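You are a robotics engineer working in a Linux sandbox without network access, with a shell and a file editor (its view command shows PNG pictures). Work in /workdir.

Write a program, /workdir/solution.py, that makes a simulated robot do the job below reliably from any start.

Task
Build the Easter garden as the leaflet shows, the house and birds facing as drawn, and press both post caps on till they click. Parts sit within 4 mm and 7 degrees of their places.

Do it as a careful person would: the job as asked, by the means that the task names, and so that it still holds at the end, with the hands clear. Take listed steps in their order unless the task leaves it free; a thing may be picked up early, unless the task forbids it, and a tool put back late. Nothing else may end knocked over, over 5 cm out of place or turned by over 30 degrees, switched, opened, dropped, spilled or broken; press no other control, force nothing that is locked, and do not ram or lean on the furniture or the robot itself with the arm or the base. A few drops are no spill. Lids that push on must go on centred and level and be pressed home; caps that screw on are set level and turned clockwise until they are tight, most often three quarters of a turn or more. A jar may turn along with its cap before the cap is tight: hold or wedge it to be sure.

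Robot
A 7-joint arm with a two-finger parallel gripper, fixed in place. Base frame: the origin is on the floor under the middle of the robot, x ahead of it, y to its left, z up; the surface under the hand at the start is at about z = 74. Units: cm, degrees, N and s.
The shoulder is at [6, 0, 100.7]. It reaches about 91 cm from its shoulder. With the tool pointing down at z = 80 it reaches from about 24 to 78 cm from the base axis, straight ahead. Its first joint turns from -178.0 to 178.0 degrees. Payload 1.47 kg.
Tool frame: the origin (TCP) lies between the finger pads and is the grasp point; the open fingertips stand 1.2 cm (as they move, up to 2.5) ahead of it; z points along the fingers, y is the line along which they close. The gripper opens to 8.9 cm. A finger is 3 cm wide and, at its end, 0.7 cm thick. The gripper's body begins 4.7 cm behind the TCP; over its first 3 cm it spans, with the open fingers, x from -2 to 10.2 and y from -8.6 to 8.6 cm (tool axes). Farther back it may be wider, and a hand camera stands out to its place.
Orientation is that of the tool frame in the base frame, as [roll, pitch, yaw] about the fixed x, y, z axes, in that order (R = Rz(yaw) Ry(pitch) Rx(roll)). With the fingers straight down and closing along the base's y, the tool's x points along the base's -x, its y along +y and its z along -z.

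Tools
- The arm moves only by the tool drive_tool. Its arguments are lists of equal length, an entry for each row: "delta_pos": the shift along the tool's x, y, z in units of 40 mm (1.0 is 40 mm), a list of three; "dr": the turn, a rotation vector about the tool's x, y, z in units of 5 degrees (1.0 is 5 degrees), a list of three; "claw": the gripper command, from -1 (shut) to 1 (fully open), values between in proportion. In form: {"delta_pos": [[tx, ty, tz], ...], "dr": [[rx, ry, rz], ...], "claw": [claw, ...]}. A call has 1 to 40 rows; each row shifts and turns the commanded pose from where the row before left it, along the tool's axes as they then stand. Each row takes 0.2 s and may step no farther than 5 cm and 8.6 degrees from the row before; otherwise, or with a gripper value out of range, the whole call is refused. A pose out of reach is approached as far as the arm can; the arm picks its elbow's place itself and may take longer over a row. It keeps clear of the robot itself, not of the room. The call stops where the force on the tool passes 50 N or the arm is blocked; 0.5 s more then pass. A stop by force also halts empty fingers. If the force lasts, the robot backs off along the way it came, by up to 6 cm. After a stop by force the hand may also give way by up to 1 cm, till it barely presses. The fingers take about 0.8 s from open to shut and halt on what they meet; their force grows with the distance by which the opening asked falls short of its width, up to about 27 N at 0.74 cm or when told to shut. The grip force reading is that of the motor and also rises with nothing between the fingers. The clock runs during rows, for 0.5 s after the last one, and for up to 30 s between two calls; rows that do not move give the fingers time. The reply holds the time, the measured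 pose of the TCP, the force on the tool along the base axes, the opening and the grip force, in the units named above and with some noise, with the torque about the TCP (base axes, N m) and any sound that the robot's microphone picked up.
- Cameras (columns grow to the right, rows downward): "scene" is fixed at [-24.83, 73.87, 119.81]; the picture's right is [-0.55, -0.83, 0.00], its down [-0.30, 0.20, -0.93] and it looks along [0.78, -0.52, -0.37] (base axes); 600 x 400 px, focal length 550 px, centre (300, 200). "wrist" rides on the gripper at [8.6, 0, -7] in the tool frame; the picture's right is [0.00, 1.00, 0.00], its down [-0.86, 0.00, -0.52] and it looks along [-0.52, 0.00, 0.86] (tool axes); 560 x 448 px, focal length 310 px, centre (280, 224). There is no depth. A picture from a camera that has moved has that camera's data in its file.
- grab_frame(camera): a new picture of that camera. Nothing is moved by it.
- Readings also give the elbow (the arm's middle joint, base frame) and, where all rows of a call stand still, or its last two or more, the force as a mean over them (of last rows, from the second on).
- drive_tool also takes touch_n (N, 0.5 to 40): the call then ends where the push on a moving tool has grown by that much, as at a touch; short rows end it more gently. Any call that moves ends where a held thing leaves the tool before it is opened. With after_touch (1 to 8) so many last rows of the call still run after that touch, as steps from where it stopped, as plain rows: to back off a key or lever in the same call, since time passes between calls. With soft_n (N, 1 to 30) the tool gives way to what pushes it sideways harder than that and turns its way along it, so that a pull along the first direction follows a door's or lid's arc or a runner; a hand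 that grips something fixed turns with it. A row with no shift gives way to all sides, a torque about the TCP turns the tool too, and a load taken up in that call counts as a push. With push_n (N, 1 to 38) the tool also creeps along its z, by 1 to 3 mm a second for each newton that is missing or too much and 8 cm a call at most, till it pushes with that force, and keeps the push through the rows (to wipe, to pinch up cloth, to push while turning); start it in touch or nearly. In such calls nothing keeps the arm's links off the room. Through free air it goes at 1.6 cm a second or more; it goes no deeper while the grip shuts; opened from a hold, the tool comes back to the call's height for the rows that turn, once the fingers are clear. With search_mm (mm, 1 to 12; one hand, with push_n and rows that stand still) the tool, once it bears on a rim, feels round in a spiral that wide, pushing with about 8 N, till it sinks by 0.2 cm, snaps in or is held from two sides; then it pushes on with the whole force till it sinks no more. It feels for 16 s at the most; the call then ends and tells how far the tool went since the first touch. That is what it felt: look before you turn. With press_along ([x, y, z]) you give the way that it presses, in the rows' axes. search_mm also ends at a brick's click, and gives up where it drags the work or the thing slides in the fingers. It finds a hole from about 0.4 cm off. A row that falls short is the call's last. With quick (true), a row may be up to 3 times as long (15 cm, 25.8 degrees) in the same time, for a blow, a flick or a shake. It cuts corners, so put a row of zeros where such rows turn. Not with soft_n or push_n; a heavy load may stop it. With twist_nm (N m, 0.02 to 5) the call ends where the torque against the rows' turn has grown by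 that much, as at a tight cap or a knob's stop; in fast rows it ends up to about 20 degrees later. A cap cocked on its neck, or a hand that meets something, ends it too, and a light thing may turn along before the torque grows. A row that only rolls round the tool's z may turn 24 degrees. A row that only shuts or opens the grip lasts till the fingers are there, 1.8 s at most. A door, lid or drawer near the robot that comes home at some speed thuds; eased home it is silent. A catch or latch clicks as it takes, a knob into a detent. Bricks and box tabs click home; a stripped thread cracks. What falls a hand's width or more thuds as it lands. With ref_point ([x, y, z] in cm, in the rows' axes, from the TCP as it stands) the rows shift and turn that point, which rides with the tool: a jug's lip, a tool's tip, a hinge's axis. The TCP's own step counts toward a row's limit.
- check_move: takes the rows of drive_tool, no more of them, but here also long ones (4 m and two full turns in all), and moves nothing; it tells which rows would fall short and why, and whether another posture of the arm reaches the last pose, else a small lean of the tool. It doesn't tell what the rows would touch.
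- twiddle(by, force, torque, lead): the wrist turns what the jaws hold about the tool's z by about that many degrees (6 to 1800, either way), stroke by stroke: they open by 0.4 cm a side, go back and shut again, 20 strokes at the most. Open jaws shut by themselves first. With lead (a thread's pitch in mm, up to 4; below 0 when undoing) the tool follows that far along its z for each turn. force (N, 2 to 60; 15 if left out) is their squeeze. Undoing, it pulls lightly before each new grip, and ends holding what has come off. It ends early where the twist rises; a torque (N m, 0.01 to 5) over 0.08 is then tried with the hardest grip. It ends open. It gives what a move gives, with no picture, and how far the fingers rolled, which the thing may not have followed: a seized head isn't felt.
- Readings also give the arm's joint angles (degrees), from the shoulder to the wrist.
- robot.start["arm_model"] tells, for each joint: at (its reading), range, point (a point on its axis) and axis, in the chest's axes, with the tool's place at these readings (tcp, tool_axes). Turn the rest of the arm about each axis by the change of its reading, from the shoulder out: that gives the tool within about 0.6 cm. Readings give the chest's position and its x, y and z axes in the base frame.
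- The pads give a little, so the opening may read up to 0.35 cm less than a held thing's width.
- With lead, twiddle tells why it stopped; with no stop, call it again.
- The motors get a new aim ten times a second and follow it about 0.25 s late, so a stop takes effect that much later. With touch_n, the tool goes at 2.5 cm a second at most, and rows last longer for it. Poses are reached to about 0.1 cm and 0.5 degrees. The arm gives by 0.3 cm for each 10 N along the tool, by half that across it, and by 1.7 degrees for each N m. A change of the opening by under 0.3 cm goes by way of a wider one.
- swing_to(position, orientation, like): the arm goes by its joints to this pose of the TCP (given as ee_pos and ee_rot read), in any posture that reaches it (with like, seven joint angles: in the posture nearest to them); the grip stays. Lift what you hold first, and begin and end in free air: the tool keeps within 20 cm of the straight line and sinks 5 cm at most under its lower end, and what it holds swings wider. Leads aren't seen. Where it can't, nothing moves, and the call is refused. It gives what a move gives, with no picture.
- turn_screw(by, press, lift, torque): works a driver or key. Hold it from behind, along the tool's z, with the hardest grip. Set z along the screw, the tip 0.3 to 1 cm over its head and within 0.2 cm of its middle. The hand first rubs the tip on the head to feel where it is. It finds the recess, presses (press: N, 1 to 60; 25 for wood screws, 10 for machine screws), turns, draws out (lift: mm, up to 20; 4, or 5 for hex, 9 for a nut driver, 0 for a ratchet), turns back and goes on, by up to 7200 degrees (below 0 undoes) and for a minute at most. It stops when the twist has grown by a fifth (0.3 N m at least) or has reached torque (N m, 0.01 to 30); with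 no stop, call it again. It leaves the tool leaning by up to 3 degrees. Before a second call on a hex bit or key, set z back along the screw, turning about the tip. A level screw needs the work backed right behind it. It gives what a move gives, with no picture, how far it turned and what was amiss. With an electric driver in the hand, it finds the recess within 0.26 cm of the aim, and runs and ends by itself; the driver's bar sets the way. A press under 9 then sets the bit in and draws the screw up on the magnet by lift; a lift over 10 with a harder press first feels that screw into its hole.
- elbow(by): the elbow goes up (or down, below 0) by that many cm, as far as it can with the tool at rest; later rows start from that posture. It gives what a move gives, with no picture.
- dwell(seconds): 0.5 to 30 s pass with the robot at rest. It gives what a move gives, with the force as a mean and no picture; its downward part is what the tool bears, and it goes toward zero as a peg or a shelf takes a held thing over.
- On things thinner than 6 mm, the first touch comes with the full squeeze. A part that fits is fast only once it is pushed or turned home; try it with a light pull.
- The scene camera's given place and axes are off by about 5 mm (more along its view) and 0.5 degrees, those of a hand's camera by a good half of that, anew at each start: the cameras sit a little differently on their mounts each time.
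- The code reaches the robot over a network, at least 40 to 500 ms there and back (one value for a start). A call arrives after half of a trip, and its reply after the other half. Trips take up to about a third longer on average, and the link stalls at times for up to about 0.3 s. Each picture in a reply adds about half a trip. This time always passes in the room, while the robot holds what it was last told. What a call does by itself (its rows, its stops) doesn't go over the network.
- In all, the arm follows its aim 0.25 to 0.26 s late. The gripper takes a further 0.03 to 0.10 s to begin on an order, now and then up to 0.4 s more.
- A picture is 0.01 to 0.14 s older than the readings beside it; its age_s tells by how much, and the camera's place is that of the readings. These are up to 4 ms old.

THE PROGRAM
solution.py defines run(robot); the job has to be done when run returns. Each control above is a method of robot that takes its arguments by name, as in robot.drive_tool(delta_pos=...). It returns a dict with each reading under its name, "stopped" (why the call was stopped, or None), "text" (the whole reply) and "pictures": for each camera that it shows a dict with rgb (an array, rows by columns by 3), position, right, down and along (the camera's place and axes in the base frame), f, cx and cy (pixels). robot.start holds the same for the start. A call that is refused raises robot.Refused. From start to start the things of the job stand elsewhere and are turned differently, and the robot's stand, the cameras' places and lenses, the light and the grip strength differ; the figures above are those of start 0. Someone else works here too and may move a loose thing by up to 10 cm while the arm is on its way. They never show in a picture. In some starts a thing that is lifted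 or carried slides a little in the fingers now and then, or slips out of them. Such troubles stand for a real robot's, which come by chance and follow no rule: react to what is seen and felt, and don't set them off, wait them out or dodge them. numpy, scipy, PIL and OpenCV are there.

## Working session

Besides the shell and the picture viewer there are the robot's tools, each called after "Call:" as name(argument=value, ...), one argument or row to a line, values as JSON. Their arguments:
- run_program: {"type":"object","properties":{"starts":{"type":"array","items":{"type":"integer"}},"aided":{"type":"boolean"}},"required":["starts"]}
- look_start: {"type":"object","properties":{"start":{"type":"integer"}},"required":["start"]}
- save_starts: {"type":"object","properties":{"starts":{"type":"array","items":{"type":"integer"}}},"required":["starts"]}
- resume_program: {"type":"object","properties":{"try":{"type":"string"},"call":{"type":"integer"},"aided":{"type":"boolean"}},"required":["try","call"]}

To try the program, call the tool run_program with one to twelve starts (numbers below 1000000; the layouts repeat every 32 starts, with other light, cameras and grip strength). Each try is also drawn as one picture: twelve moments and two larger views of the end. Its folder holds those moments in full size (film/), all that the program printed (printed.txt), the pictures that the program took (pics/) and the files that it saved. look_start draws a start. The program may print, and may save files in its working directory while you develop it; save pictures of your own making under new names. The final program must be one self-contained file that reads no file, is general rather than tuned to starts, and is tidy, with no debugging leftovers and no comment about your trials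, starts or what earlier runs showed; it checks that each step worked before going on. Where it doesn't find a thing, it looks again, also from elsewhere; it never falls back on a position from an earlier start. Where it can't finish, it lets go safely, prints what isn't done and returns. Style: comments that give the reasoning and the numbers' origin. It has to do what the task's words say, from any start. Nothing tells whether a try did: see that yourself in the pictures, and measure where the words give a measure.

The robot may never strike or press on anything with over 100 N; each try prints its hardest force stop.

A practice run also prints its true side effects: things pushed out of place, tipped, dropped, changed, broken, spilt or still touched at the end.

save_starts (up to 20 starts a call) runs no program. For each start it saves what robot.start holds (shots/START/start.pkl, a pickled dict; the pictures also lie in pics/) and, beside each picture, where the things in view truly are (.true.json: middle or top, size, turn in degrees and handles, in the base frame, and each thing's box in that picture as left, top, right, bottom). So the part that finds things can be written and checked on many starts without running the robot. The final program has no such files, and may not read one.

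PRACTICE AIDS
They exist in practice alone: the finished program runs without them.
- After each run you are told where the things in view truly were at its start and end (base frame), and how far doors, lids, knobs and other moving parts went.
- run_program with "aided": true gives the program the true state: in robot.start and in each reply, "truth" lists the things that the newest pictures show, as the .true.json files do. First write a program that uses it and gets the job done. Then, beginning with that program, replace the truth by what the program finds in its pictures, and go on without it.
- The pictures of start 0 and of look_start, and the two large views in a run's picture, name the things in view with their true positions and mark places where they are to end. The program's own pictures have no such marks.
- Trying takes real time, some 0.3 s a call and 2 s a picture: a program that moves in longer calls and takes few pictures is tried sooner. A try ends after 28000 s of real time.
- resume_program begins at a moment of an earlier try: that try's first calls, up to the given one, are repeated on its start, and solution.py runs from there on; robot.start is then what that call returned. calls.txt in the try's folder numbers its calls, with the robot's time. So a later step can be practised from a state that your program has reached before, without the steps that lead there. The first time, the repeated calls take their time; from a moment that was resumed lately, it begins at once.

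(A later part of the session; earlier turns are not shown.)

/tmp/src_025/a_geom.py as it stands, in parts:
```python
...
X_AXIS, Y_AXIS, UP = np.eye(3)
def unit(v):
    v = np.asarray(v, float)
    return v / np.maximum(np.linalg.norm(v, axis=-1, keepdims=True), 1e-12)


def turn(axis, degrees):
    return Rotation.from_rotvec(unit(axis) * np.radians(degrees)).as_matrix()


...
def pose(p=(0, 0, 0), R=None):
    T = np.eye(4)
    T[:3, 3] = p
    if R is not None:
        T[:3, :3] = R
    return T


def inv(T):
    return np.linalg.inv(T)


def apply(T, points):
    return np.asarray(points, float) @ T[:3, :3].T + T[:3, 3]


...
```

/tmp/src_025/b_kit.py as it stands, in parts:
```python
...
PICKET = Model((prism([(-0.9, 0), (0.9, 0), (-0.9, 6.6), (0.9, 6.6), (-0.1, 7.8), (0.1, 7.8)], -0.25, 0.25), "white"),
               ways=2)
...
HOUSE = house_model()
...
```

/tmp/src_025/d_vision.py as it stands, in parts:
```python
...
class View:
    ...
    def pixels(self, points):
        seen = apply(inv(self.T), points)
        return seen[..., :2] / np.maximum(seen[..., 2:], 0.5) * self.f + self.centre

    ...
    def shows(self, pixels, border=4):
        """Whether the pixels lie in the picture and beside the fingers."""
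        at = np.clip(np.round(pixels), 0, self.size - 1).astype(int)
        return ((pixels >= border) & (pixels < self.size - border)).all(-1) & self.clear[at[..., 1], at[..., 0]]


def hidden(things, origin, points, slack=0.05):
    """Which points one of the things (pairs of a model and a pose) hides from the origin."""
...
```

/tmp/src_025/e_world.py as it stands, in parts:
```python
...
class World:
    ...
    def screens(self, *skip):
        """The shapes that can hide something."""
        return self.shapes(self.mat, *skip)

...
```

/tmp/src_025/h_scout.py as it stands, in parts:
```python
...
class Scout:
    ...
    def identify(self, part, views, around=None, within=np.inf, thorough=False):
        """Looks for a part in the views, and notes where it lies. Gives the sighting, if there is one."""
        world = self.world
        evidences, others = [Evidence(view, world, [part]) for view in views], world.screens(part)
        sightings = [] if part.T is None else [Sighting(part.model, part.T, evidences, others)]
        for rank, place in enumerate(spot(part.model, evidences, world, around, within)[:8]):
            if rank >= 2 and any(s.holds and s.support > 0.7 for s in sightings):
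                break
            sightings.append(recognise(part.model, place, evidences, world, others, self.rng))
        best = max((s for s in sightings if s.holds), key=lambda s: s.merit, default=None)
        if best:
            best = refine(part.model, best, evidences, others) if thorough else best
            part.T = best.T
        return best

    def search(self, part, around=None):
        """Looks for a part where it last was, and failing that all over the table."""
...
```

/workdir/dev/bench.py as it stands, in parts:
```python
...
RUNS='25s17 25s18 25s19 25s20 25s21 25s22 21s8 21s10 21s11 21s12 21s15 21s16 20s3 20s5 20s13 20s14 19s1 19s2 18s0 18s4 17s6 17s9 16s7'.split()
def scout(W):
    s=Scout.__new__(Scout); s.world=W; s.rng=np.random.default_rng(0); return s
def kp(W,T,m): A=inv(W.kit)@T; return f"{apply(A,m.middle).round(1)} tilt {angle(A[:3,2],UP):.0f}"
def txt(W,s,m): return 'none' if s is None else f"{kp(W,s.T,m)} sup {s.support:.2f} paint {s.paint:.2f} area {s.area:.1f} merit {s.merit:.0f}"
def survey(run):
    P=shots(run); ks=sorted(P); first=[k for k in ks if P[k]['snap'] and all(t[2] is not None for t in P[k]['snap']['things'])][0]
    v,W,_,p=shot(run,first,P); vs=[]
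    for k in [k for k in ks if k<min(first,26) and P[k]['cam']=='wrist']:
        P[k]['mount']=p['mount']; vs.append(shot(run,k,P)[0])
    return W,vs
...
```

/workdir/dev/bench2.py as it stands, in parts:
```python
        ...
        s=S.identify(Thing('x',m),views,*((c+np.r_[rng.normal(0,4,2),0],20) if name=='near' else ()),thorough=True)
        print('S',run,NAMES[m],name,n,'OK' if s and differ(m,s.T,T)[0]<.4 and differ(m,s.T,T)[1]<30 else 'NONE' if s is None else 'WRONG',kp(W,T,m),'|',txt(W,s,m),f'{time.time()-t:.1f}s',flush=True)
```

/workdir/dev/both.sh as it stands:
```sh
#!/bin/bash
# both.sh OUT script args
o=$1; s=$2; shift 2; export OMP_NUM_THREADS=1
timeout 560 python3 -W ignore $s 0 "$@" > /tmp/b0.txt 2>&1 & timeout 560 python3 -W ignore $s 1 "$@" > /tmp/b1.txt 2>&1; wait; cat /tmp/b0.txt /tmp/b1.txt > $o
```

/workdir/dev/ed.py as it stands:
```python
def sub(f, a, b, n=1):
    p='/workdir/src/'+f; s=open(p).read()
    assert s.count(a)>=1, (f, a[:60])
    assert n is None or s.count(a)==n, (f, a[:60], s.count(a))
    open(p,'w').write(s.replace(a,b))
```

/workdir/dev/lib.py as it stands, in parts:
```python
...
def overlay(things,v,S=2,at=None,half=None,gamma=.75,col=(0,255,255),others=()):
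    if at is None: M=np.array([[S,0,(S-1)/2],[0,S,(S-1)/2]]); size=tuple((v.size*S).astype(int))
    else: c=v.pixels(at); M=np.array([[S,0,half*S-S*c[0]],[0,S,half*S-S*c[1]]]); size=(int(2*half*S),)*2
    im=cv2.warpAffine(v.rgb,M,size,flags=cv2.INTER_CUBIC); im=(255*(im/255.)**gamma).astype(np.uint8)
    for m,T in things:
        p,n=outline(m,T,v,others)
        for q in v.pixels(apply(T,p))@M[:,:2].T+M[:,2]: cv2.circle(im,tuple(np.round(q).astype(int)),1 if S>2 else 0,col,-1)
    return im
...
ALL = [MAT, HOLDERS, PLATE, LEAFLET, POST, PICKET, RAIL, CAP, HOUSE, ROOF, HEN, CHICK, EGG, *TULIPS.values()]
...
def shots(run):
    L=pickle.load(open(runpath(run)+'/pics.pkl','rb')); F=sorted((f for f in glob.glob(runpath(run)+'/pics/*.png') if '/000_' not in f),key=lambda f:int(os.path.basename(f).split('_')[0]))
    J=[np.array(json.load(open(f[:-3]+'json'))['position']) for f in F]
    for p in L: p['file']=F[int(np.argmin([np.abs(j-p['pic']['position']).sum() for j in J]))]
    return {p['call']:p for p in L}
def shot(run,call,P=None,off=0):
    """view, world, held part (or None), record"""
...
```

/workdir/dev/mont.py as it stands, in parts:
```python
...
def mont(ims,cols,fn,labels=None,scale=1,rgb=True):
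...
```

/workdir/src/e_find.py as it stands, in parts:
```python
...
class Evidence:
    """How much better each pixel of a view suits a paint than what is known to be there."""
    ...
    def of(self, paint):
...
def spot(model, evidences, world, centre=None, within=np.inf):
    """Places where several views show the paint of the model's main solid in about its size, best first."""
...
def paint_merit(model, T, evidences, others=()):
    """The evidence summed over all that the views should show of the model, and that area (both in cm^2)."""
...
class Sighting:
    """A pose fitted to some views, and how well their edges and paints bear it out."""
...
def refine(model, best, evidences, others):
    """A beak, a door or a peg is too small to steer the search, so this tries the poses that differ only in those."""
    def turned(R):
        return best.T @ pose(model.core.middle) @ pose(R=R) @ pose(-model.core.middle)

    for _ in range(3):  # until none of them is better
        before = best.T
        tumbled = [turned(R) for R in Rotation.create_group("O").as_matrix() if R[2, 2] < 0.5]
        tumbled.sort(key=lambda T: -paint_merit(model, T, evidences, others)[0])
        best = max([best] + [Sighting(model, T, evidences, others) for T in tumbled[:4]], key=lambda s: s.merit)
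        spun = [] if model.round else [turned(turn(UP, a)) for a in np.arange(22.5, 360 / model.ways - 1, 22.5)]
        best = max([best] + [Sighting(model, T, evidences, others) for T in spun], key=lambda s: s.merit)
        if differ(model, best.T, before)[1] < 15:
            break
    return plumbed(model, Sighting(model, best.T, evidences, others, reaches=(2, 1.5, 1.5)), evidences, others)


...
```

```bash
cd /workdir/dev && diff /tmp/src_025/e_find.py ../src/e_find.py | head -120; grep -c . /tmp/S_new.txt; awk '$3=="picket" && $6=="OK"' /tmp/S_new.txt | sed 's/.*sup //' | awk '{print $1}' | sort | tr '\n' ' '
```

```text
67,69c67,69
<         self.doubt = (1.5 / (self.value + 5)) ** 2 + np.float32(0.05 ** 2) * (view.rgb.max(2) > 248)
<         levels = [self.value[::4, ::4][(expected == k)[::4, ::4] & self.open[::4, ::4]] / paint[4]
<                   for k, paint in enumerate(PAINTS.values())]
---
>         clipped = view.rgb.max(2) > 248
>         self.doubt = (1.5 / (self.value + 5)) ** 2 + np.float32(0.05 ** 2) * clipped
>         levels = [self.value[::4, ::4][(where & self.open)[::4, ::4]] / PAINTS[paint][4] for paint, where in expected.items()]
71,76c71,76
<         self.known = np.full(expected.shape, ANY_PAINT, np.float32)
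<         for k, paint in enumerate(PAINTS):
<             # Beyond the table (255) lie the grey floor and the robot's stand; the table may shine.
<             also = {"mat": 255, "white": 255, "glare": list(PAINTS).index("table")}.get(paint, k)
<             where = (expected == k) | (expected == also)
<             where = cv2.dilate(where.astype(np.uint8), np.ones((5, 5), np.uint8)) > 0
---
>         # Beyond the table lie the grey floor and the robot's stand. Bare wood shines, up to a clipped white.
>         beyond = ~np.any(list(expected.values()), axis=0)
>         also = {"mat": beyond, "white": beyond | expected["wood"] & clipped, "glare": expected["table"] | expected["wood"]}
>         self.known = np.full(self.value.shape, ANY_PAINT, np.float32)
>         for paint, where in expected.items():
>             where = cv2.dilate(np.uint8(where | also.get(paint, False)), np.ones((5, 5), np.uint8)) > 0
80,81c80,88
<         """The paint that each pixel should show, by its index, and where the leaflet fills the picture."""
<         view, index = self.view, list(PAINTS).index
---
>         """For each paint the pixels that may show it, and where the leaflet fills the picture."""
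>         view = self.view
>         drawn = {paint: np.zeros(view.clear.shape, np.uint8) for paint in PAINTS}
>         for model, T in world.shapes(world.mat, world.leaflet, *skip):
>             for solid in model.solids:
>                 points = apply(T, solid.points)
>                 if apply(inv(view.T), points)[:, 2].min() > 1:
>                     cv2.fillConvexPoly(drawn[solid.paint], cv2.convexHull(np.int32(view.pixels(points).round())), 1)
>         expected = {paint: where > 0 for paint, where in drawn.items()}
85,86c92
<         ground = np.where((abs(x) < 39) & (y > -7) & (y < 26), index("mat"), np.where(y > TABLE_FRONT, index("table"), 255))
<         leaflet = np.zeros(len(pixels), bool)
---
>         mat, leaflet = (abs(x) < 39) & (y > -7) & (y < 26), np.zeros(len(pixels), bool)
89,97c95,99
<         expected, blocked = (cv2.resize(a.astype(np.uint8).reshape(rows.shape), tuple(view.size), interpolation=cv2.INTER_NEAREST)
<                              for a in (ground, leaflet))
<         for model, T in world.shapes(world.mat, world.leaflet, *skip):
<             eye = apply(inv(T), view.T[:3, 3])
<             for solid in model.bulk + [s for s in model.solids if s.mark and s.middle @ eye > 0 or s.paint == "hole"]:
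<                 points = apply(T, solid.points)
<                 if apply(inv(view.T), points)[:, 2].min() > 1:
<                     cv2.fillConvexPoly(expected, cv2.convexHull(view.pixels(points).round().astype(np.int32)), index(solid.paint))
<         return expected, cv2.dilate(blocked, np.ones((9, 9), np.uint8)) > 0
---
>         mat, table, leaflet = (cv2.resize(np.uint8(a).reshape(rows.shape), view.size, interpolation=cv2.INTER_NEAREST) > 0
>                                for a in (mat, ~mat & (y > TABLE_FRONT), leaflet))
>         bare = ~np.any(list(expected.values()), axis=0)
>         expected.update(mat=mat & bare, table=table & bare)
>         return expected, cv2.dilate(np.uint8(leaflet), np.ones((9, 9), np.uint8)) > 0
124c126,127
<         width = max(3, int(1.6 * max(size, 0.5) * view.f / max(view.T[2, 3] - world.kit[2, 3], 12))) | 1
---
>         scale = view.f / max(view.T[2, 3] - world.kit[2, 3], 12)
>         width, around = (max(3, int(cm * scale)) | 1 for cm in (1.6 * max(size, 0.5), max(8 * size, 3 * model.radius)))
126c129,130
<         inner, outer = (cv2.blur(np.maximum(evidence.of(model.core.paint), least), (k * width, k * width)) for k, least in ((1, -1.5), (5, 0)))
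---
>         inner = cv2.blur(np.maximum(evidence.of(model.core.paint), -1.5), (width, width))
>         outer = cv2.blur(np.maximum(evidence.of(model.core.paint), 0), (around, around))
229,235c233,239
<         paint, self.area = paint_merit(model, self.T, evidences, others)
<         self.paint = paint / max(self.area, 1e-6)
<         self.merit = paint + SURE * self.support * self.area
< 
<     @property
<     def holds(self):
<         return self.support > 0.45 and self.paint > 0.3
---
>         paints, areas = np.array([paint_merit(model, self.T, [evidence], others) for evidence in evidences]).T
>         self.area = areas.sum()
>         self.paint = paints.sum() / max(self.area, 1e-6)
>         self.merit = paints.sum() + SURE * self.support * self.area
>         self.holds = self.support > 0.45 and self.paint > 0.3
>         if model in (POST, PICKET):  # a sheen on the table may pass for a plain white part, but hardly from two sides
>             self.holds &= self.support > 0.65 and np.sum((paints > areas) & (areas > 2)) >= 2
184
0.84 0.87 0.89 0.89 0.90 0.92 0.92 0.92 0.92 0.92 0.93 0.93 0.93 0.93 0.93 0.94 0.94 0.94 0.94 0.94 0.94 0.95 0.95 0.96 0.96 0.96 0.96 0.96 0.96 0.97 0.97 0.97 0.97 0.97 0.97 0.97 0.97 0.97 0.98 0.98 0.98 0.98 0.98 0.98 0.98 0.98 0.98 0.98 0.98 0.98 0.98 0.98 0.98 0.98 0.99 0.99 0.99 0.99 0.99 0.99 0.99 0.99 0.99 0.99 0.99 0.99 0.99 0.99 0.99 0.99 0.99 0.99 0.99 0.99 0.99 0.99 0.99 0.99 0.99 0.99 0.99 0.99 0.99 0.99 0.99 1.00 1.00 1.00 1.00 1.00 1.00 1.00 1.00 1.00 1.00 1.00 1.00 1.00 1.00 1.00 1.00 1.00 1.00 1.00 
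```

```bash
cd /workdir/dev && cat > /tmp/e3.py <<'E'
from ed import sub
sub('e_find.py','''        tumbled = [turned(R) for R in Rotation.create_group("O").as_matrix() if R[2, 2] < 0.5]
''','''        tumbled = [turned(R) for R in Rotation.create_group("O").as_matrix() if R[2, 2] < 0.5]
        if model is PICKET:  # its long edges fit as well when it is shifted along them, or end for end
            tumbled = [T @ pose(by * UP) for T in (best.T, turned(turn(X_AXIS, 180))) for by in (-1, -0.5, 0, 0.5, 1)]
''')
E
PYTHONPATH=. python3 /tmp/e3.py; ./both.sh /tmp/S_new.txt bench2.py; awk '{print $3,$4,$6}' /tmp/S_new.txt | sort | uniq -c; grep -v OK /tmp/S_new.txt
cat > t62.py <<'E'
from bench import *
run='25s18'; P=shots(run); vs=[]
for k in [k for k in P if 89<=k<=96]:
    v,W,_,_=shot(run,k,P); vs.append(v)
part=[p for p in W.parts if p.model is PICKET][0]; part.T=None
s=scout(W).identify(part,vs,thorough=True); print(txt(W,s,PICKET), apply(s.T,PICKET.middle))
mont([overlay([(PICKET,s.T)],v,4,apply(s.T,PICKET.middle),50) for v in vs],3,'../v/a.png',['']*3)
E
OMP_NUM_THREADS=1 python3 -W ignore t62.py
```

```text
      2 picket all NONE
     21 picket all OK
      4 picket near NONE
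     88 picket near OK
      3 post all NONE
     20 post all OK
      1 post near NONE
     45 post near OK
S 25s19 picket all 1 NONE [-33.7  -4.8   0.3] tilt 90 | none 1.2s
S 25s19 post all 1 NONE [-33.1  -1.1   0.8] tilt 90 | none 0.7s
S 21s11 picket near 3 NONE [-6.  15.4  2.2] tilt 90 | none 2.7s
S 20s13 post all 1 NONE [-31.6   8.    0.8] tilt 90 | none 0.6s
S 25s18 picket near 1 NONE [-18.6   4.1   0.2] tilt 90 | none 1.1s
S 25s22 picket all 1 NONE [-36.   17.7   0.3] tilt 90 | none 1.6s
S 21s10 post all 1 NONE [-33.3   0.5   0.8] tilt 90 | none 0.6s
S 20s14 picket near 1 NONE [16.9  3.3  0.2] tilt 90 | none 1.3s
S 19s2 post near 2 NONE [16.  14.   0.8] tilt 90 | none 1.0s
S 17s9 picket near 2 NONE [-13.4  23.8   0.2] tilt 90 | none 1.3s
[-9.  19.1  2.3] tilt 90 sup 0.74 paint 2.55 area 38.3 merit 182 [48.099 43.923 76.795]
```

View /workdir/v/a.png

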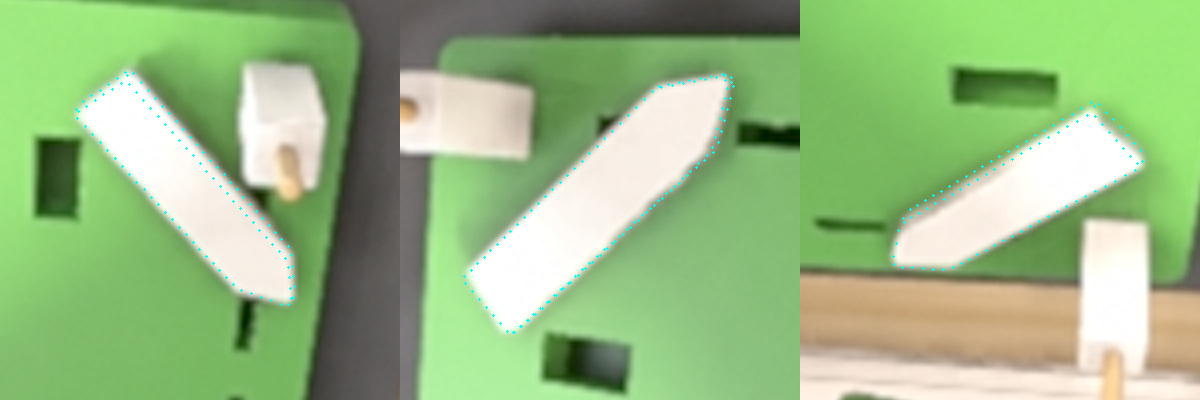

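```bash
cd /workdir/dev && PYTHONPATH=. python3 -c "
from ed import sub
sub('e_find.py','self.holds &= self.support > 0.65 and','self.holds &= self.support > 0.55 and')" && sed -i "s/^        print('S',run/        if s is None and n>1: mont([overlay([],v,4,c,50) for v in views],3,f'..\/v\/none_{run}.png',['']*3)\n        print('S',run/" bench2.py && ./both.sh /tmp/S_new.txt bench2.py; grep -v OK /tmp/S_new.txt;  ./both.sh /tmp/F_new.txt bench.py F; grep -v none /tmp/F_new.txt; ls ../v/none*
```

```text
S 25s19 picket all 1 NONE [-33.7  -4.8   0.3] tilt 90 | none 1.9s
S 25s19 post all 1 NONE [-33.1  -1.1   0.8] tilt 90 | none 1.1s
S 20s13 post all 1 NONE [-31.6   8.    0.8] tilt 90 | none 0.5s
S 25s18 picket near 1 WRONG [-18.6   4.1   0.2] tilt 90 | [-14.4  -7.7   0.4] tilt 90 sup 0.50 paint 1.85 area 42.1 merit 141 2.2s
S 25s22 picket all 1 NONE [-36.   17.7   0.3] tilt 90 | none 2.2s
S 21s10 post all 1 NONE [-33.3   0.5   0.8] tilt 90 | none 0.9s
S 20s14 picket near 1 NONE [16.9  3.3  0.2] tilt 90 | none 0.9s
S 17s9 picket near 2 NONE [-13.4  23.8   0.2] tilt 90 | none 1.3s
F 25s18 picket three [-2.7 -7.6  0.6] tilt 90 sup 0.64 paint 2.27 area 36.7 merit 154 1.1s
F 21s12 house all [ 32.4 -12.5   3.1] tilt 55 sup 0.46 paint 0.63 area 61.7 merit 124 1.1s
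../v/none_17s9.png
```

```bash
cd /workdir/dev && ./both.sh /tmp/T_new.txt bench.py T; wc -l /tmp/T_new.txt; grep MISS /tmp/T_new.txt; python3 - <<'E'
import re,collections,numpy as np
for f in ('/tmp/T_old.txt','/tmp/T_new.txt'):
    D=collections.defaultdict(list)
    for l in open(f):
        m=re.search(r'T \S+ (\S+) OK.*sup ([\d.]+) paint ([-\d.]+)',l)
        if m: D[m[1]].append((float(m[2]),float(m[3])))
    print(f); 
    for k,v in D.items(): a=np.array(v); print('  ',k,len(a),a.min(0),a.mean(0).round(2))
E
```

```text
322 /tmp/T_new.txt
T 25s19 picket MISS none 2.3s
T 20s13 post MISS none 1.0s
T 20s13 picket MISS none 2.0s
T 25s18 post MISS none 3.0s
T 25s18 picket MISS none 3.4s
T 25s18 picket MISS none 3.4s
T 25s22 post MISS none 4.0s
T 19s2 post MISS none 1.7s
T 19s2 picket MISS none 4.0s
T 17s9 house MISS none 1.3s
/tmp/T_old.txt
   post 22 [0.81 1.23] [0.91 2.12]
   picket 30 [0.61 0.47] [0.81 1.6 ]
   roof 23 [0.74 1.97] [0.9  2.67]
   house 23 [0.52 0.35] [0.88 2.09]
   hen 23 [0.7  0.96] [0.87 2.01]
   chick 46 [0.66 1.81] [0.87 2.38]
   egg 23 [0.76 0.38] [0.9  0.99]
   cap 46 [0.65 0.53] [0.86 2.06]
   red_tulip 23 [0.77 1.15] [0.87 2.  ]
   pink_tulip 23 [0.65 1.06] [0.86 1.93]
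   purple_tulip 23 [0.72 0.86] [0.86 1.97]
/tmp/T_new.txt
   post 19 [0.82 0.63] [0.9  1.73]
   picket 41 [0.7  0.55] [0.83 1.51]
   roof 23 [0.75 1.98] [0.9  2.67]
   house 22 [0.69 1.1 ] [0.9  2.16]
   hen 23 [0.73 0.96] [0.88 2.01]
   chick 46 [0.65 1.86] [0.88 2.39]
   egg 23 [0.76 0.38] [0.9 1. ]
   cap 46 [0.63 0.51] [0.87 2.06]
   red_tulip 23 [0.74 1.17] [0.87 2.  ]
   pink_tulip 23 [0.68 1.07] [0.86 1.93]
   purple_tulip 23 [0.69 0.87] [0.86 1.97]
```

```bash
cd /workdir/dev && cat > t65.py <<'E'
from bench import *
W,vs=survey('17s9'); part=[p for p in W.parts if p.model is HOUSE][0]; T=part.T; c=apply(T,HOUSE.middle); print(kp(W,T,HOUSE))
ims=[];lab=[]; ev=[Evidence(v,W,[part]) for v in vs]
for v,e in zip(vs,ev):
    if v.shows(v.pixels(c),-10):
        ims.append(overlay([],v,3,c,50)); t,a=paint_merit(HOUSE,T,[e],W.screens(part)); lab.append(f'{t/max(a,1e-3):.2f} {a:.0f}')
        v2=copy.copy(v); v2.rgb=np.dstack([np.uint8((e.of('cream')+3)/6*255)]*3); ims.append(overlay([],v2,3,c,50,gamma=1)); lab.append('')
mont(ims,4,'../v/a.png',lab); s=Sighting(HOUSE,T,ev,W.screens(part)); print(txt(W,s,HOUSE)); part.T=None
print([apply(inv(W.kit),p).round(1) for p in spot(HOUSE,ev,W)[:8]])
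E
OMP_NUM_THREADS=1 SRC=/tmp/src_025 python3 -W ignore t65.py; OMP_NUM_THREADS=1 python3 -W ignore t65.py; grep house ../runs/017_start9/log.txt | head -5
```

```text
[45.4  0.3  2.6] tilt 70
[45.4  0.3  2.5] tilt 70 sup 0.61 paint 0.54 area 132.1 merit 313
[array([46.2, -0.4,  4.2]), array([-61.4,  26.2,   4.9])]
[45.4  0.3  2.6] tilt 70
[45.4  0.3  2.5] tilt 70 sup 0.61 paint 0.54 area 132.1 merit 313
[array([46.2, -0.4,  4.2]), array([-61.4,  26.2,   4.9])]
[  24    28]   identify -> house [45.36  0.26  2.57] tilt 70 yaw 104 sup 0.64 paint 0.5 area 132.7 merit 325.2
[ 319   476] work_on ==== 11 house move 0
[ 326   487]   identify -> house [45.27  0.11  1.35] tilt 90 yaw -77 sup 0.72 paint 0.9 area 107.6 merit 325.2
[ 345   532] work_on ==== 11 house move 1
[ 352   541]   identify -> house [ 1.06 -0.3   3.47] tilt 179 yaw -165 sup 0.81 paint 2.5 area 99.4 merit 491.6
```

View /workdir/v/a.png

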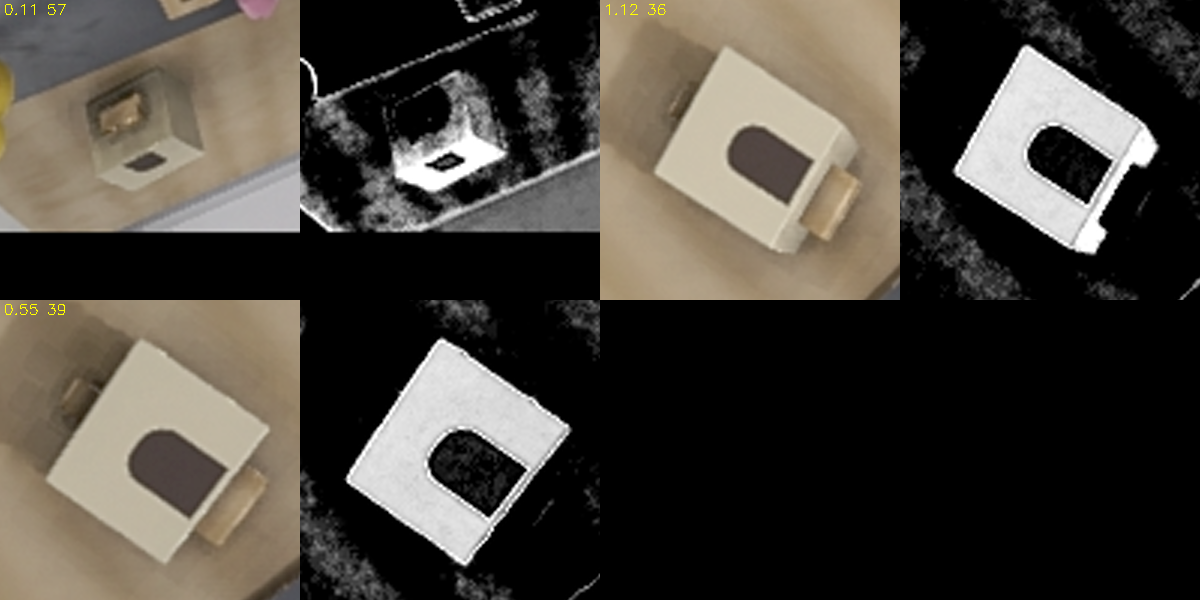

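```bash
cd /workdir/dev && cat > t66.py <<'E'
from bench import *
# door colours in close views of the house
rows=[]
for run in RUNS:
    P=shots(run); out=[]
    for k in P:
        p=P[k]
        if p['cam']!='wrist' or not p['snap'] or k<30: continue
        h=[t for t in p['snap']['things'] if t[1]==ALL.index(HOUSE)][0]
        if h[2] is None: continue
        T=h[2]; door=apply(T,[(x,-2.02,z) for x in (-.4,0,.4) for z in (1.7,2.4,3.1)]); eye=p['pic']['position']
        if np.linalg.norm(door[0]-eye)>36 or unit(eye-door[4])@(-T[:3,1])<.45: continue
        if len(out)>=4 and np.random.rand()<.8: continue
        v,W,_,_=shot(run,k,P); px=v.pixels(door)
        if not v.shows(px).all() or hidden(W.screens(),v.T[:3,3],door,.3).any(): continue
        e=Evidence(v,W,[t for t in W.parts if t.model is HOUSE]); c,r=px.round().astype(int).T
        out.append([np.median(a[r,c]) for a in (e.chroma[0],e.chroma[1],e.brightness,e.of('brown'))]+[-T[2,1]])
    for o in out[:5]:
        if o[2]<.6: print(run,'hue %.0f sat %.2f level %.2f ev %.1f up %.1f'%(np.degrees(np.arctan2(o[1],o[0])),np.hypot(o[0],o[1]),np.exp(o[2]),o[3],o[4]))
E
OMP_NUM_THREADS=1 python3 -W ignore t66.py | awk 'NR%2==0' | column -c 160
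```

```text
bash: column: command not found
```

```bash
cd /workdir/dev && OMP_NUM_THREADS=1 python3 -W ignore t66.py | awk 'NR%2==0' | paste - - 
```

```text
25s17 hue 28 sat 0.28 level 0.76 ev 3.0 up 0.0	25s17 hue 28 sat 0.27 level 0.77 ev 3.0 up 0.0
25s19 hue 22 sat 0.53 level 1.39 ev 1.6 up 0.0	25s19 hue 25 sat 0.50 level 1.06 ev 3.0 up 0.0
25s19 hue 27 sat 0.44 level 0.89 ev 3.0 up 0.0	25s20 hue 34 sat 0.38 level 0.62 ev 3.0 up -0.0
25s20 hue 33 sat 0.31 level 0.67 ev 3.0 up -0.0	25s21 hue 25 sat 0.41 level 0.50 ev 2.9 up 0.0
25s21 hue 28 sat 0.31 level 0.64 ev 3.0 up 0.0	25s21 hue 29 sat 0.32 level 0.62 ev 3.0 up -0.0
25s22 hue 29 sat 0.28 level 0.67 ev 3.0 up 0.0	25s22 hue 30 sat 0.25 level 0.78 ev 2.7 up 0.0
21s10 hue 22 sat 0.30 level 0.56 ev 3.0 up -0.0	21s10 hue 30 sat 0.28 level 0.63 ev 2.7 up -0.0
21s11 hue 29 sat 0.36 level 0.57 ev 3.0 up 0.0	21s11 hue 28 sat 0.26 level 0.84 ev 2.9 up 0.0
21s12 hue 32 sat 0.33 level 0.59 ev 3.0 up 0.0	21s12 hue 31 sat 0.32 level 0.76 ev 3.0 up 0.0
21s12 hue 34 sat 0.39 level 0.55 ev 2.9 up 0.0	21s15 hue 45 sat 0.76 level 1.39 ev -3.0 up 0.0
21s16 hue 29 sat 0.33 level 0.35 ev 1.1 up -0.0	21s16 hue 33 sat 0.36 level 0.56 ev 2.9 up -0.0
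20s3 hue 24 sat 0.39 level 0.74 ev 3.0 up -0.0	20s3 hue 38 sat 0.34 level 0.56 ev 2.4 up -0.0
20s5 hue 33 sat 0.37 level 0.73 ev 3.0 up -0.0	20s5 hue 34 sat 0.35 level 0.59 ev 2.9 up -0.0
20s13 hue 21 sat 0.25 level 1.04 ev 2.5 up 1.0	20s13 hue 21 sat 0.31 level 0.94 ev 3.0 up 1.0
20s13 hue 34 sat 0.34 level 0.59 ev 2.9 up -0.0	20s14 hue 32 sat 0.40 level 0.60 ev 3.0 up -0.0
20s14 hue 33 sat 0.30 level 0.68 ev 3.0 up 0.0	19s1 hue 32 sat 0.35 level 0.53 ev 2.7 up -0.0
19s1 hue 35 sat 0.35 level 0.57 ev 2.7 up -0.0	19s2 hue 28 sat 0.24 level 0.38 ev 0.2 up 0.0
19s2 hue 31 sat 0.27 level 0.39 ev 0.7 up 0.0	18s0 hue 21 sat 0.27 level 0.52 ev 2.2 up -0.0
18s0 hue 28 sat 0.37 level 0.70 ev 3.0 up -0.0	18s4 hue 48 sat 0.30 level 1.34 ev -0.1 up 0.0
18s4 hue 27 sat 0.45 level 0.80 ev 3.0 up 0.0	18s4 hue 28 sat 0.39 level 0.65 ev 3.0 up 0.0
17s6 hue 28 sat 0.42 level 0.79 ev 3.0 up 0.0	17s6 hue 29 sat 0.44 level 0.81 ev 3.0 up 0.0
17s9 hue 19 sat 0.29 level 0.97 ev 3.0 up 1.0	17s9 hue 21 sat 0.31 level 0.64 ev 3.0 up 1.0
16s7 hue 24 sat 0.33 level 0.66 ev 3.0 up -0.0	16s7 hue 33 sat 0.32 level 0.59 ev 2.9 up 0.0
```

```bash
cd /workdir/dev && cat > t67.py <<'E'
from bench import *
run,a,b,m=sys.argv[1],int(sys.argv[2]),int(sys.argv[3]),eval(sys.argv[4]); P=shots(run); vs=[]
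for k in [k for k in P if a<=k<=b]:
    v,W,_,_=shot(run,k,P); vs.append(v)
part=[p for p in W.parts if p.model is m][0]; T0=part.T
for seed in range(6):
    part.T=T0 if seed<2 else None; S=scout(W); S.rng=np.random.default_rng(seed)
    s=S.identify(part,vs,apply(T0,m.middle),12,thorough=True); print(txt(W,s,m), s and (inv(W.kit)@s.T)[:3,:3].round(1).tolist())
mont([overlay([(m,s.T)],v,3,apply(s.T,m.middle),70) for v in vs],3,'../v/a.png',['']*3)
E
OMP_NUM_THREADS=1 python3 -W ignore t67.py 17s9 319 326 HOUSE
```

```text
[45.2  0.1  1.4] tilt 90 sup 0.85 paint 1.53 area 107.4 merit 439 [[0.2, -0.0, 1.0], [-1.0, -0.0, 0.2], [0.0, -1.0, -0.0]]
[45.2  0.1  1.4] tilt 90 sup 0.85 paint 1.53 area 107.4 merit 439 [[0.2, -0.0, 1.0], [-1.0, -0.0, 0.2], [0.0, -1.0, -0.0]]
[45.3  0.1  1.4] tilt 89 sup 0.82 paint 1.51 area 107.1 merit 425 [[0.2, 0.0, 1.0], [-1.0, -0.0, 0.2], [0.0, -1.0, 0.0]]
[45.2  0.1  1.4] tilt 90 sup 0.85 paint 1.53 area 107.4 merit 439 [[0.2, -0.0, 1.0], [-1.0, -0.0, 0.2], [0.0, -1.0, -0.0]]
none None
[45.2  0.1  1.4] tilt 90 sup 0.85 paint 1.53 area 107.4 merit 437 [[0.2, -0.0, 1.0], [-1.0, -0.0, 0.2], [0.0, -1.0, -0.0]]Traceback (most recent call last):
  File "/workdir/dev/t67.py", line 9, in <module>
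    mont([overlay([(m,s.T)],v,3,apply(s.T,m.middle),70) for v in vs],3,'../v/a.png',['']*3)
    ~~~~^^^^^^^^^^^^^^^^^^^^^^^^^^^^^^^^^^^^^^^^^^^^^^^^^^^^^^^^^^^^^^^^^^^^^^^^^^^^^^^^^^^
  File "/workdir/dev/mont.py", line 9, in mont
    if labels is not None: cv2.putText(t,str(labels[k]),(3,14),0,0.5,(0,255,255),1)
                                             ~~~~~~^^^
IndexError: list index out of range
```

```bash
cd /workdir/dev && cat > /tmp/e4.py <<'E'
from ed import sub
sub('h_scout.py','''        best = max((s for s in sightings if s.holds), key=lambda s: s.merit, default=None)
        if best:
            best = refine(part.model, best, evidences, others) if thorough else best
            part.T = best.T
        return best
''','''        if not sightings:
            return None
        rough = max(sightings, key=lambda s: (s.holds, s.merit))
        best = rough if rough.holds and not thorough else refine(part.model, rough, evidences, others)
        if not (rough.holds or best.holds):
            return None
        part.T = best.T
        return best
''')
sub('e_find.py','self.holds = self.support > 0.45 and self.paint > 0.3','self.holds = self.support > 0.5 and self.paint > 0.3')
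sub('e_find.py','self.holds &= self.support > 0.55 and np.sum','self.holds &= np.sum')
E
PYTHONPATH=. python3 /tmp/e4.py; sed -i "s/\['\'\]\*3/None/" t67.py; OMP_NUM_THREADS=1 python3 -W ignore t67.py 17s9 319 326 HOUSE 2>&1 | cut -c1-70 | head -6;  ./both.sh /tmp/F_new.txt bench.py F; grep -v none /tmp/F_new.txt; wc -l /tmp/F_new.txt
```

```text
[45.2  0.1  1.4] tilt 90 sup 0.85 paint 1.53 area 107.4 merit 439 [[0.
[45.2  0.1  1.4] tilt 90 sup 0.85 paint 1.53 area 107.4 merit 439 [[0.
[45.3  0.1  1.4] tilt 89 sup 0.82 paint 1.51 area 107.1 merit 425 [[0.
[45.2  0.1  1.4] tilt 90 sup 0.85 paint 1.53 area 107.4 merit 439 [[0.
[45.2  0.1  1.4] tilt 90 sup 0.85 paint 1.53 area 107.4 merit 439 [[0.
[45.2  0.1  1.4] tilt 90 sup 0.85 paint 1.53 area 107.4 merit 437 [[0.
F 25s18 picket three [-2.7 -7.6  0.6] tilt 90 sup 0.64 paint 2.27 area 36.7 merit 154 1.7s
F 21s12 house all [ 32.4 -12.5   3.3] tilt 52 sup 0.52 paint 0.67 area 60.6 merit 135 2.1s
207 /tmp/F_new.txt
```

```bash
cd /workdir && for s in 17 20 21 22; do python3 -W ignore dev/sumlog.py 25s$s | grep -vE "^[0-9]+/[0-9]+s [0-9]+ [a-z ]+#0 \[plate c[0-9.]+ w[0-9.]+ l[0-9/]+\]rr\.{1,3}$" | cut -c1-330; done
```

```text
## 25s17

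150/272s 5 picket#0 [plate c0.0 w0.50 l0/0]rr....^
184/327s 6 picket#0 [plate c0.0 w0.50 l0/0]rr.^
207/366s 7 picket#0 [plate c0.0 w0.50 l0/0]rr.....
261/453s 9 cap#0 [plate c1.4 w2.02 l0/0] !!pick the fingers didn't get it
277/479s 9 cap#1 [plate c2.0 w2.02 l0/0]rr.
340/588s 11 house#0 [plate c0.0 w4.80 l3/3]rr......^.^.^r.^. hs:True^
475/802s 14 pink tulip#0 [mat c13.3 w2.15 l20/26]r
501/863s 14 pink tulip#1 [plate c4.2 w2.15 l50/32]rr.
599/1034s 17 chick#0 [R mat c0.2 w2.98 l9/9]
625/1091s 17 chick#1 [none] [mat c18.0 w2.90 l19/36]r
652/1141s 17 chick#2 [holders c28.0 w2.90 l62/43]rr...
693/1210s 17 chick#3 [plate c1.7 w2.90 l20/20] R(-0.06,0.01,0.00;-1,s5)r..
728/1252s 18 chick#0 [none] [R mat c0.1 w3.09 l7/7]
758/1294s 18 chick#1 [none] [mat c15.0 w2.90 l19/17]r
783/1332s 18 chick#2 [none] [mat c15.0 w2.90 l19/16]r
808/1371s 18 chick#3 [none] [mat c19.9 w2.90 l19/39]r
834/1411s 18 chick#4 [none] [mat c20.0 w2.90 l19/39]r
860/1445s 18 chick#5 [holders c23.0 w2.90 l60/44]rr.
896/1495s 18 chick#6 [plate c1.7 w2.90 l20/20] R(-0.14,0.15,0.09;-2,s4)r..
931/1534s 19 egg#0 [plate c1.6 w2.60 l20/20]rr. inspect all
end 1595s
## 25s20

71/155s 2 picket#0 [plate c0.0 w0.50 l0/0]rr.^
121/227s 4 picket#0 [plate c0.0 w0.50 l0/0]rr.^
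173/296s 6 picket#0 [plate c0.0 w0.50 l0/0] R(0.51,0.03,0.08;5,s-0) replan nowr. R(-0.31,0.01,-0.13;-1,s0)..... R(-0.14,-0.02,-0.04;-1,s0).
316/516s 11 house#0 [plate c0.0 w4.00 l0/3] R(-0.06,0.02,0.13;1,s0)r.
459/695s 15 purple tulip#0 [none] [R mat c0.9 w2.63 l22/22]
484/727s 15 purple tulip#1 [plate c4.2 w2.15 l50/33]rr.
513/767s 16 hen#0 [plate c1.2 w2.60 l0/0]r R(-0.13,0.01,0.16;0,s0).^. hs:True^. hs:True^
567/853s 17 chick#0 [plate c3.1 w2.90 l10/10] <585:left the tool> !!work_on the arm stopped: the held thing left the tool; the commanded  recover holding
585/879s 17 chick#1 search chick <586:left the tool> [none] [R mat c0.2 w3.18 l5/5]
618/954s 17 chick#2 [none] [mat c19.9 w2.90 l19/39]r !!work_on it slipped out of the fingers
640/1000s 17 chick#3 search chick [R mat c0.0 w5.41 l5/5]
670/1061s 17 chick#4 [holders c23.3 w2.90 l60/41] R(-0.55,0.05,-0.24;-1,s-2) replan now !!replan it sits too badly in the fingers recover holdingr
705/1117s 17 chick#5 [holders c26.4 w2.90 l30/67] ref R(-0.24,0.05,0.02;-3,s-2)r. hs:True^
743/1187s 17 chick#6 [plate c3.0 w2.90 l10/10] R(-0.04,0.08,0.02;-1,s10) replan nowr.
778/1228s 18 chick#0 [plate c2.8 w2.90 l30/30] !!last_look it isn't where it was
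791/1240s 18 chick#1 [plate c2.9 w2.90 l30/30]rr.
832/1291s 19 egg#0 [plate c1.5 w2.60 l20/20] R(-0.08,0.04,0.16;0,s-3)r.^ inspect all
end 1355s
## 25s21

131/261s 4 picket#0 [plate c0.0 w0.50 l0/0]rr..^
180/340s 6 picket#0 [plate c0.0 w0.50 l0/0] R(0.29,0.00,0.89;4,s-0) replan nowr. R(-0.64,0.01,-0.05;-6,s-0).
207/384s 7 picket#0 [plate c0.0 w0.50 l0/0]rr......
289/512s 10 cap#0 [mat c13.7 w2.02 l0/7]r
314/605s 10 cap#1 [plate c1.2 w2.02 l0/0]rr.
343/653s 11 house#0 [plate c2.0 w4.00 l20/20] !!work_on no way there recover holding
364/679s 11 house#1 [plate c1.8 w4.00 l20/20] R(-0.19,0.02,0.14;0,s-0)r.^.^.
447/806s 13 red tulip#0 [mat c9.9 w2.15 l10/16]r
473/905s 13 red tulip#1 [plate c4.2 w2.15 l50/33]rr.
504/967s 14 pink tulip#0 [R mat c0.9 w2.74 l19/19]
530/1043s 14 pink tulip#1 [plate c4.4 w2.15 l40/43]rr.
562/1095s 15 purple tulip#0 [mat c15.5 w0.60 l0/4]r
586/1156s 15 purple tulip#1 [plate c4.2 w2.15 l50/33]rr......^
626/1222s 16 hen#0 [plate c0.3 w2.60 l0/0]r R(-0.11,0.01,0.16;0,s-0).^..^
677/1295s 17 chick#0 [holders c15.1 w2.90 l30/35]rr. hs:True^. hs:True^. hs:True^r. hs:True^. hs:True^. hs:True^r.....^.^.^. !!insert it didn't go in recover holdingr
785/1529s 17 chick#1 [holders c15.6 w2.90 l60/38] R(0.08,0.02,-0.18;4,s1)r.
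819/1580s 17 chick#2 [plate c1.9 w2.90 l20/20] R(0.12,0.03,0.07;3,s11) replan now !!replan it sits too badly in the fingers recover holding R(-0.20,-0.00,-0.42;-1,s1) replan now
845/1608s 17 chick#3 [plate c3.6 w2.90 l10/10]rr.
921/1700s 19 egg#0 [plate c1.6 w2.60 l20/20]r R(-0.04,-0.02,0.04;1,s7)...^ inspect all
end 1776s
## 25s22

186/327s 6 picket#0 [plate c0.0 w0.50 l0/0]rr........^
252/425s 8 rail#0 [plate c1.3 w1.70 l10/10] R(0.02,-0.00,0.13;-0,s0) replan nowr.
331/546s 11 house#0 [plate c0.0 w4.00 l0/0] R(-0.17,-0.05,0.03;-0,s-0)r.
370/605s 12 roof#0 [plate c0.3 w4.80 l0/0]rr.^
434/688s 14 pink tulip#0 [mat c9.1 w2.15 l0/7]r
462/744s 14 pink tulip#1 [plate c4.2 w2.15 l50/33]rr....
499/794s 15 purple tulip#0 [R mat c0.9 w2.17 l8/8] <516:left the tool> !!work_on the arm stopped: the held thing left the tool; the commanded  recover holding
516/863s 15 purple tulip#1 search purple tulip [none] [mat c13.4 w0.60 l10/37] refr
552/1016s 15 purple tulip#2 [plate c4.7 w2.15 l60/23]rr... standing -> purple tulip 0.23 n1 [
667/1185s 18 chick#0 [plate c2.1 w2.90 l20/20] ref refrr.
713/1243s 19 egg#0 [plate c1.5 w2.60 l20/20]rr..^. inspect all
end 1317s
```

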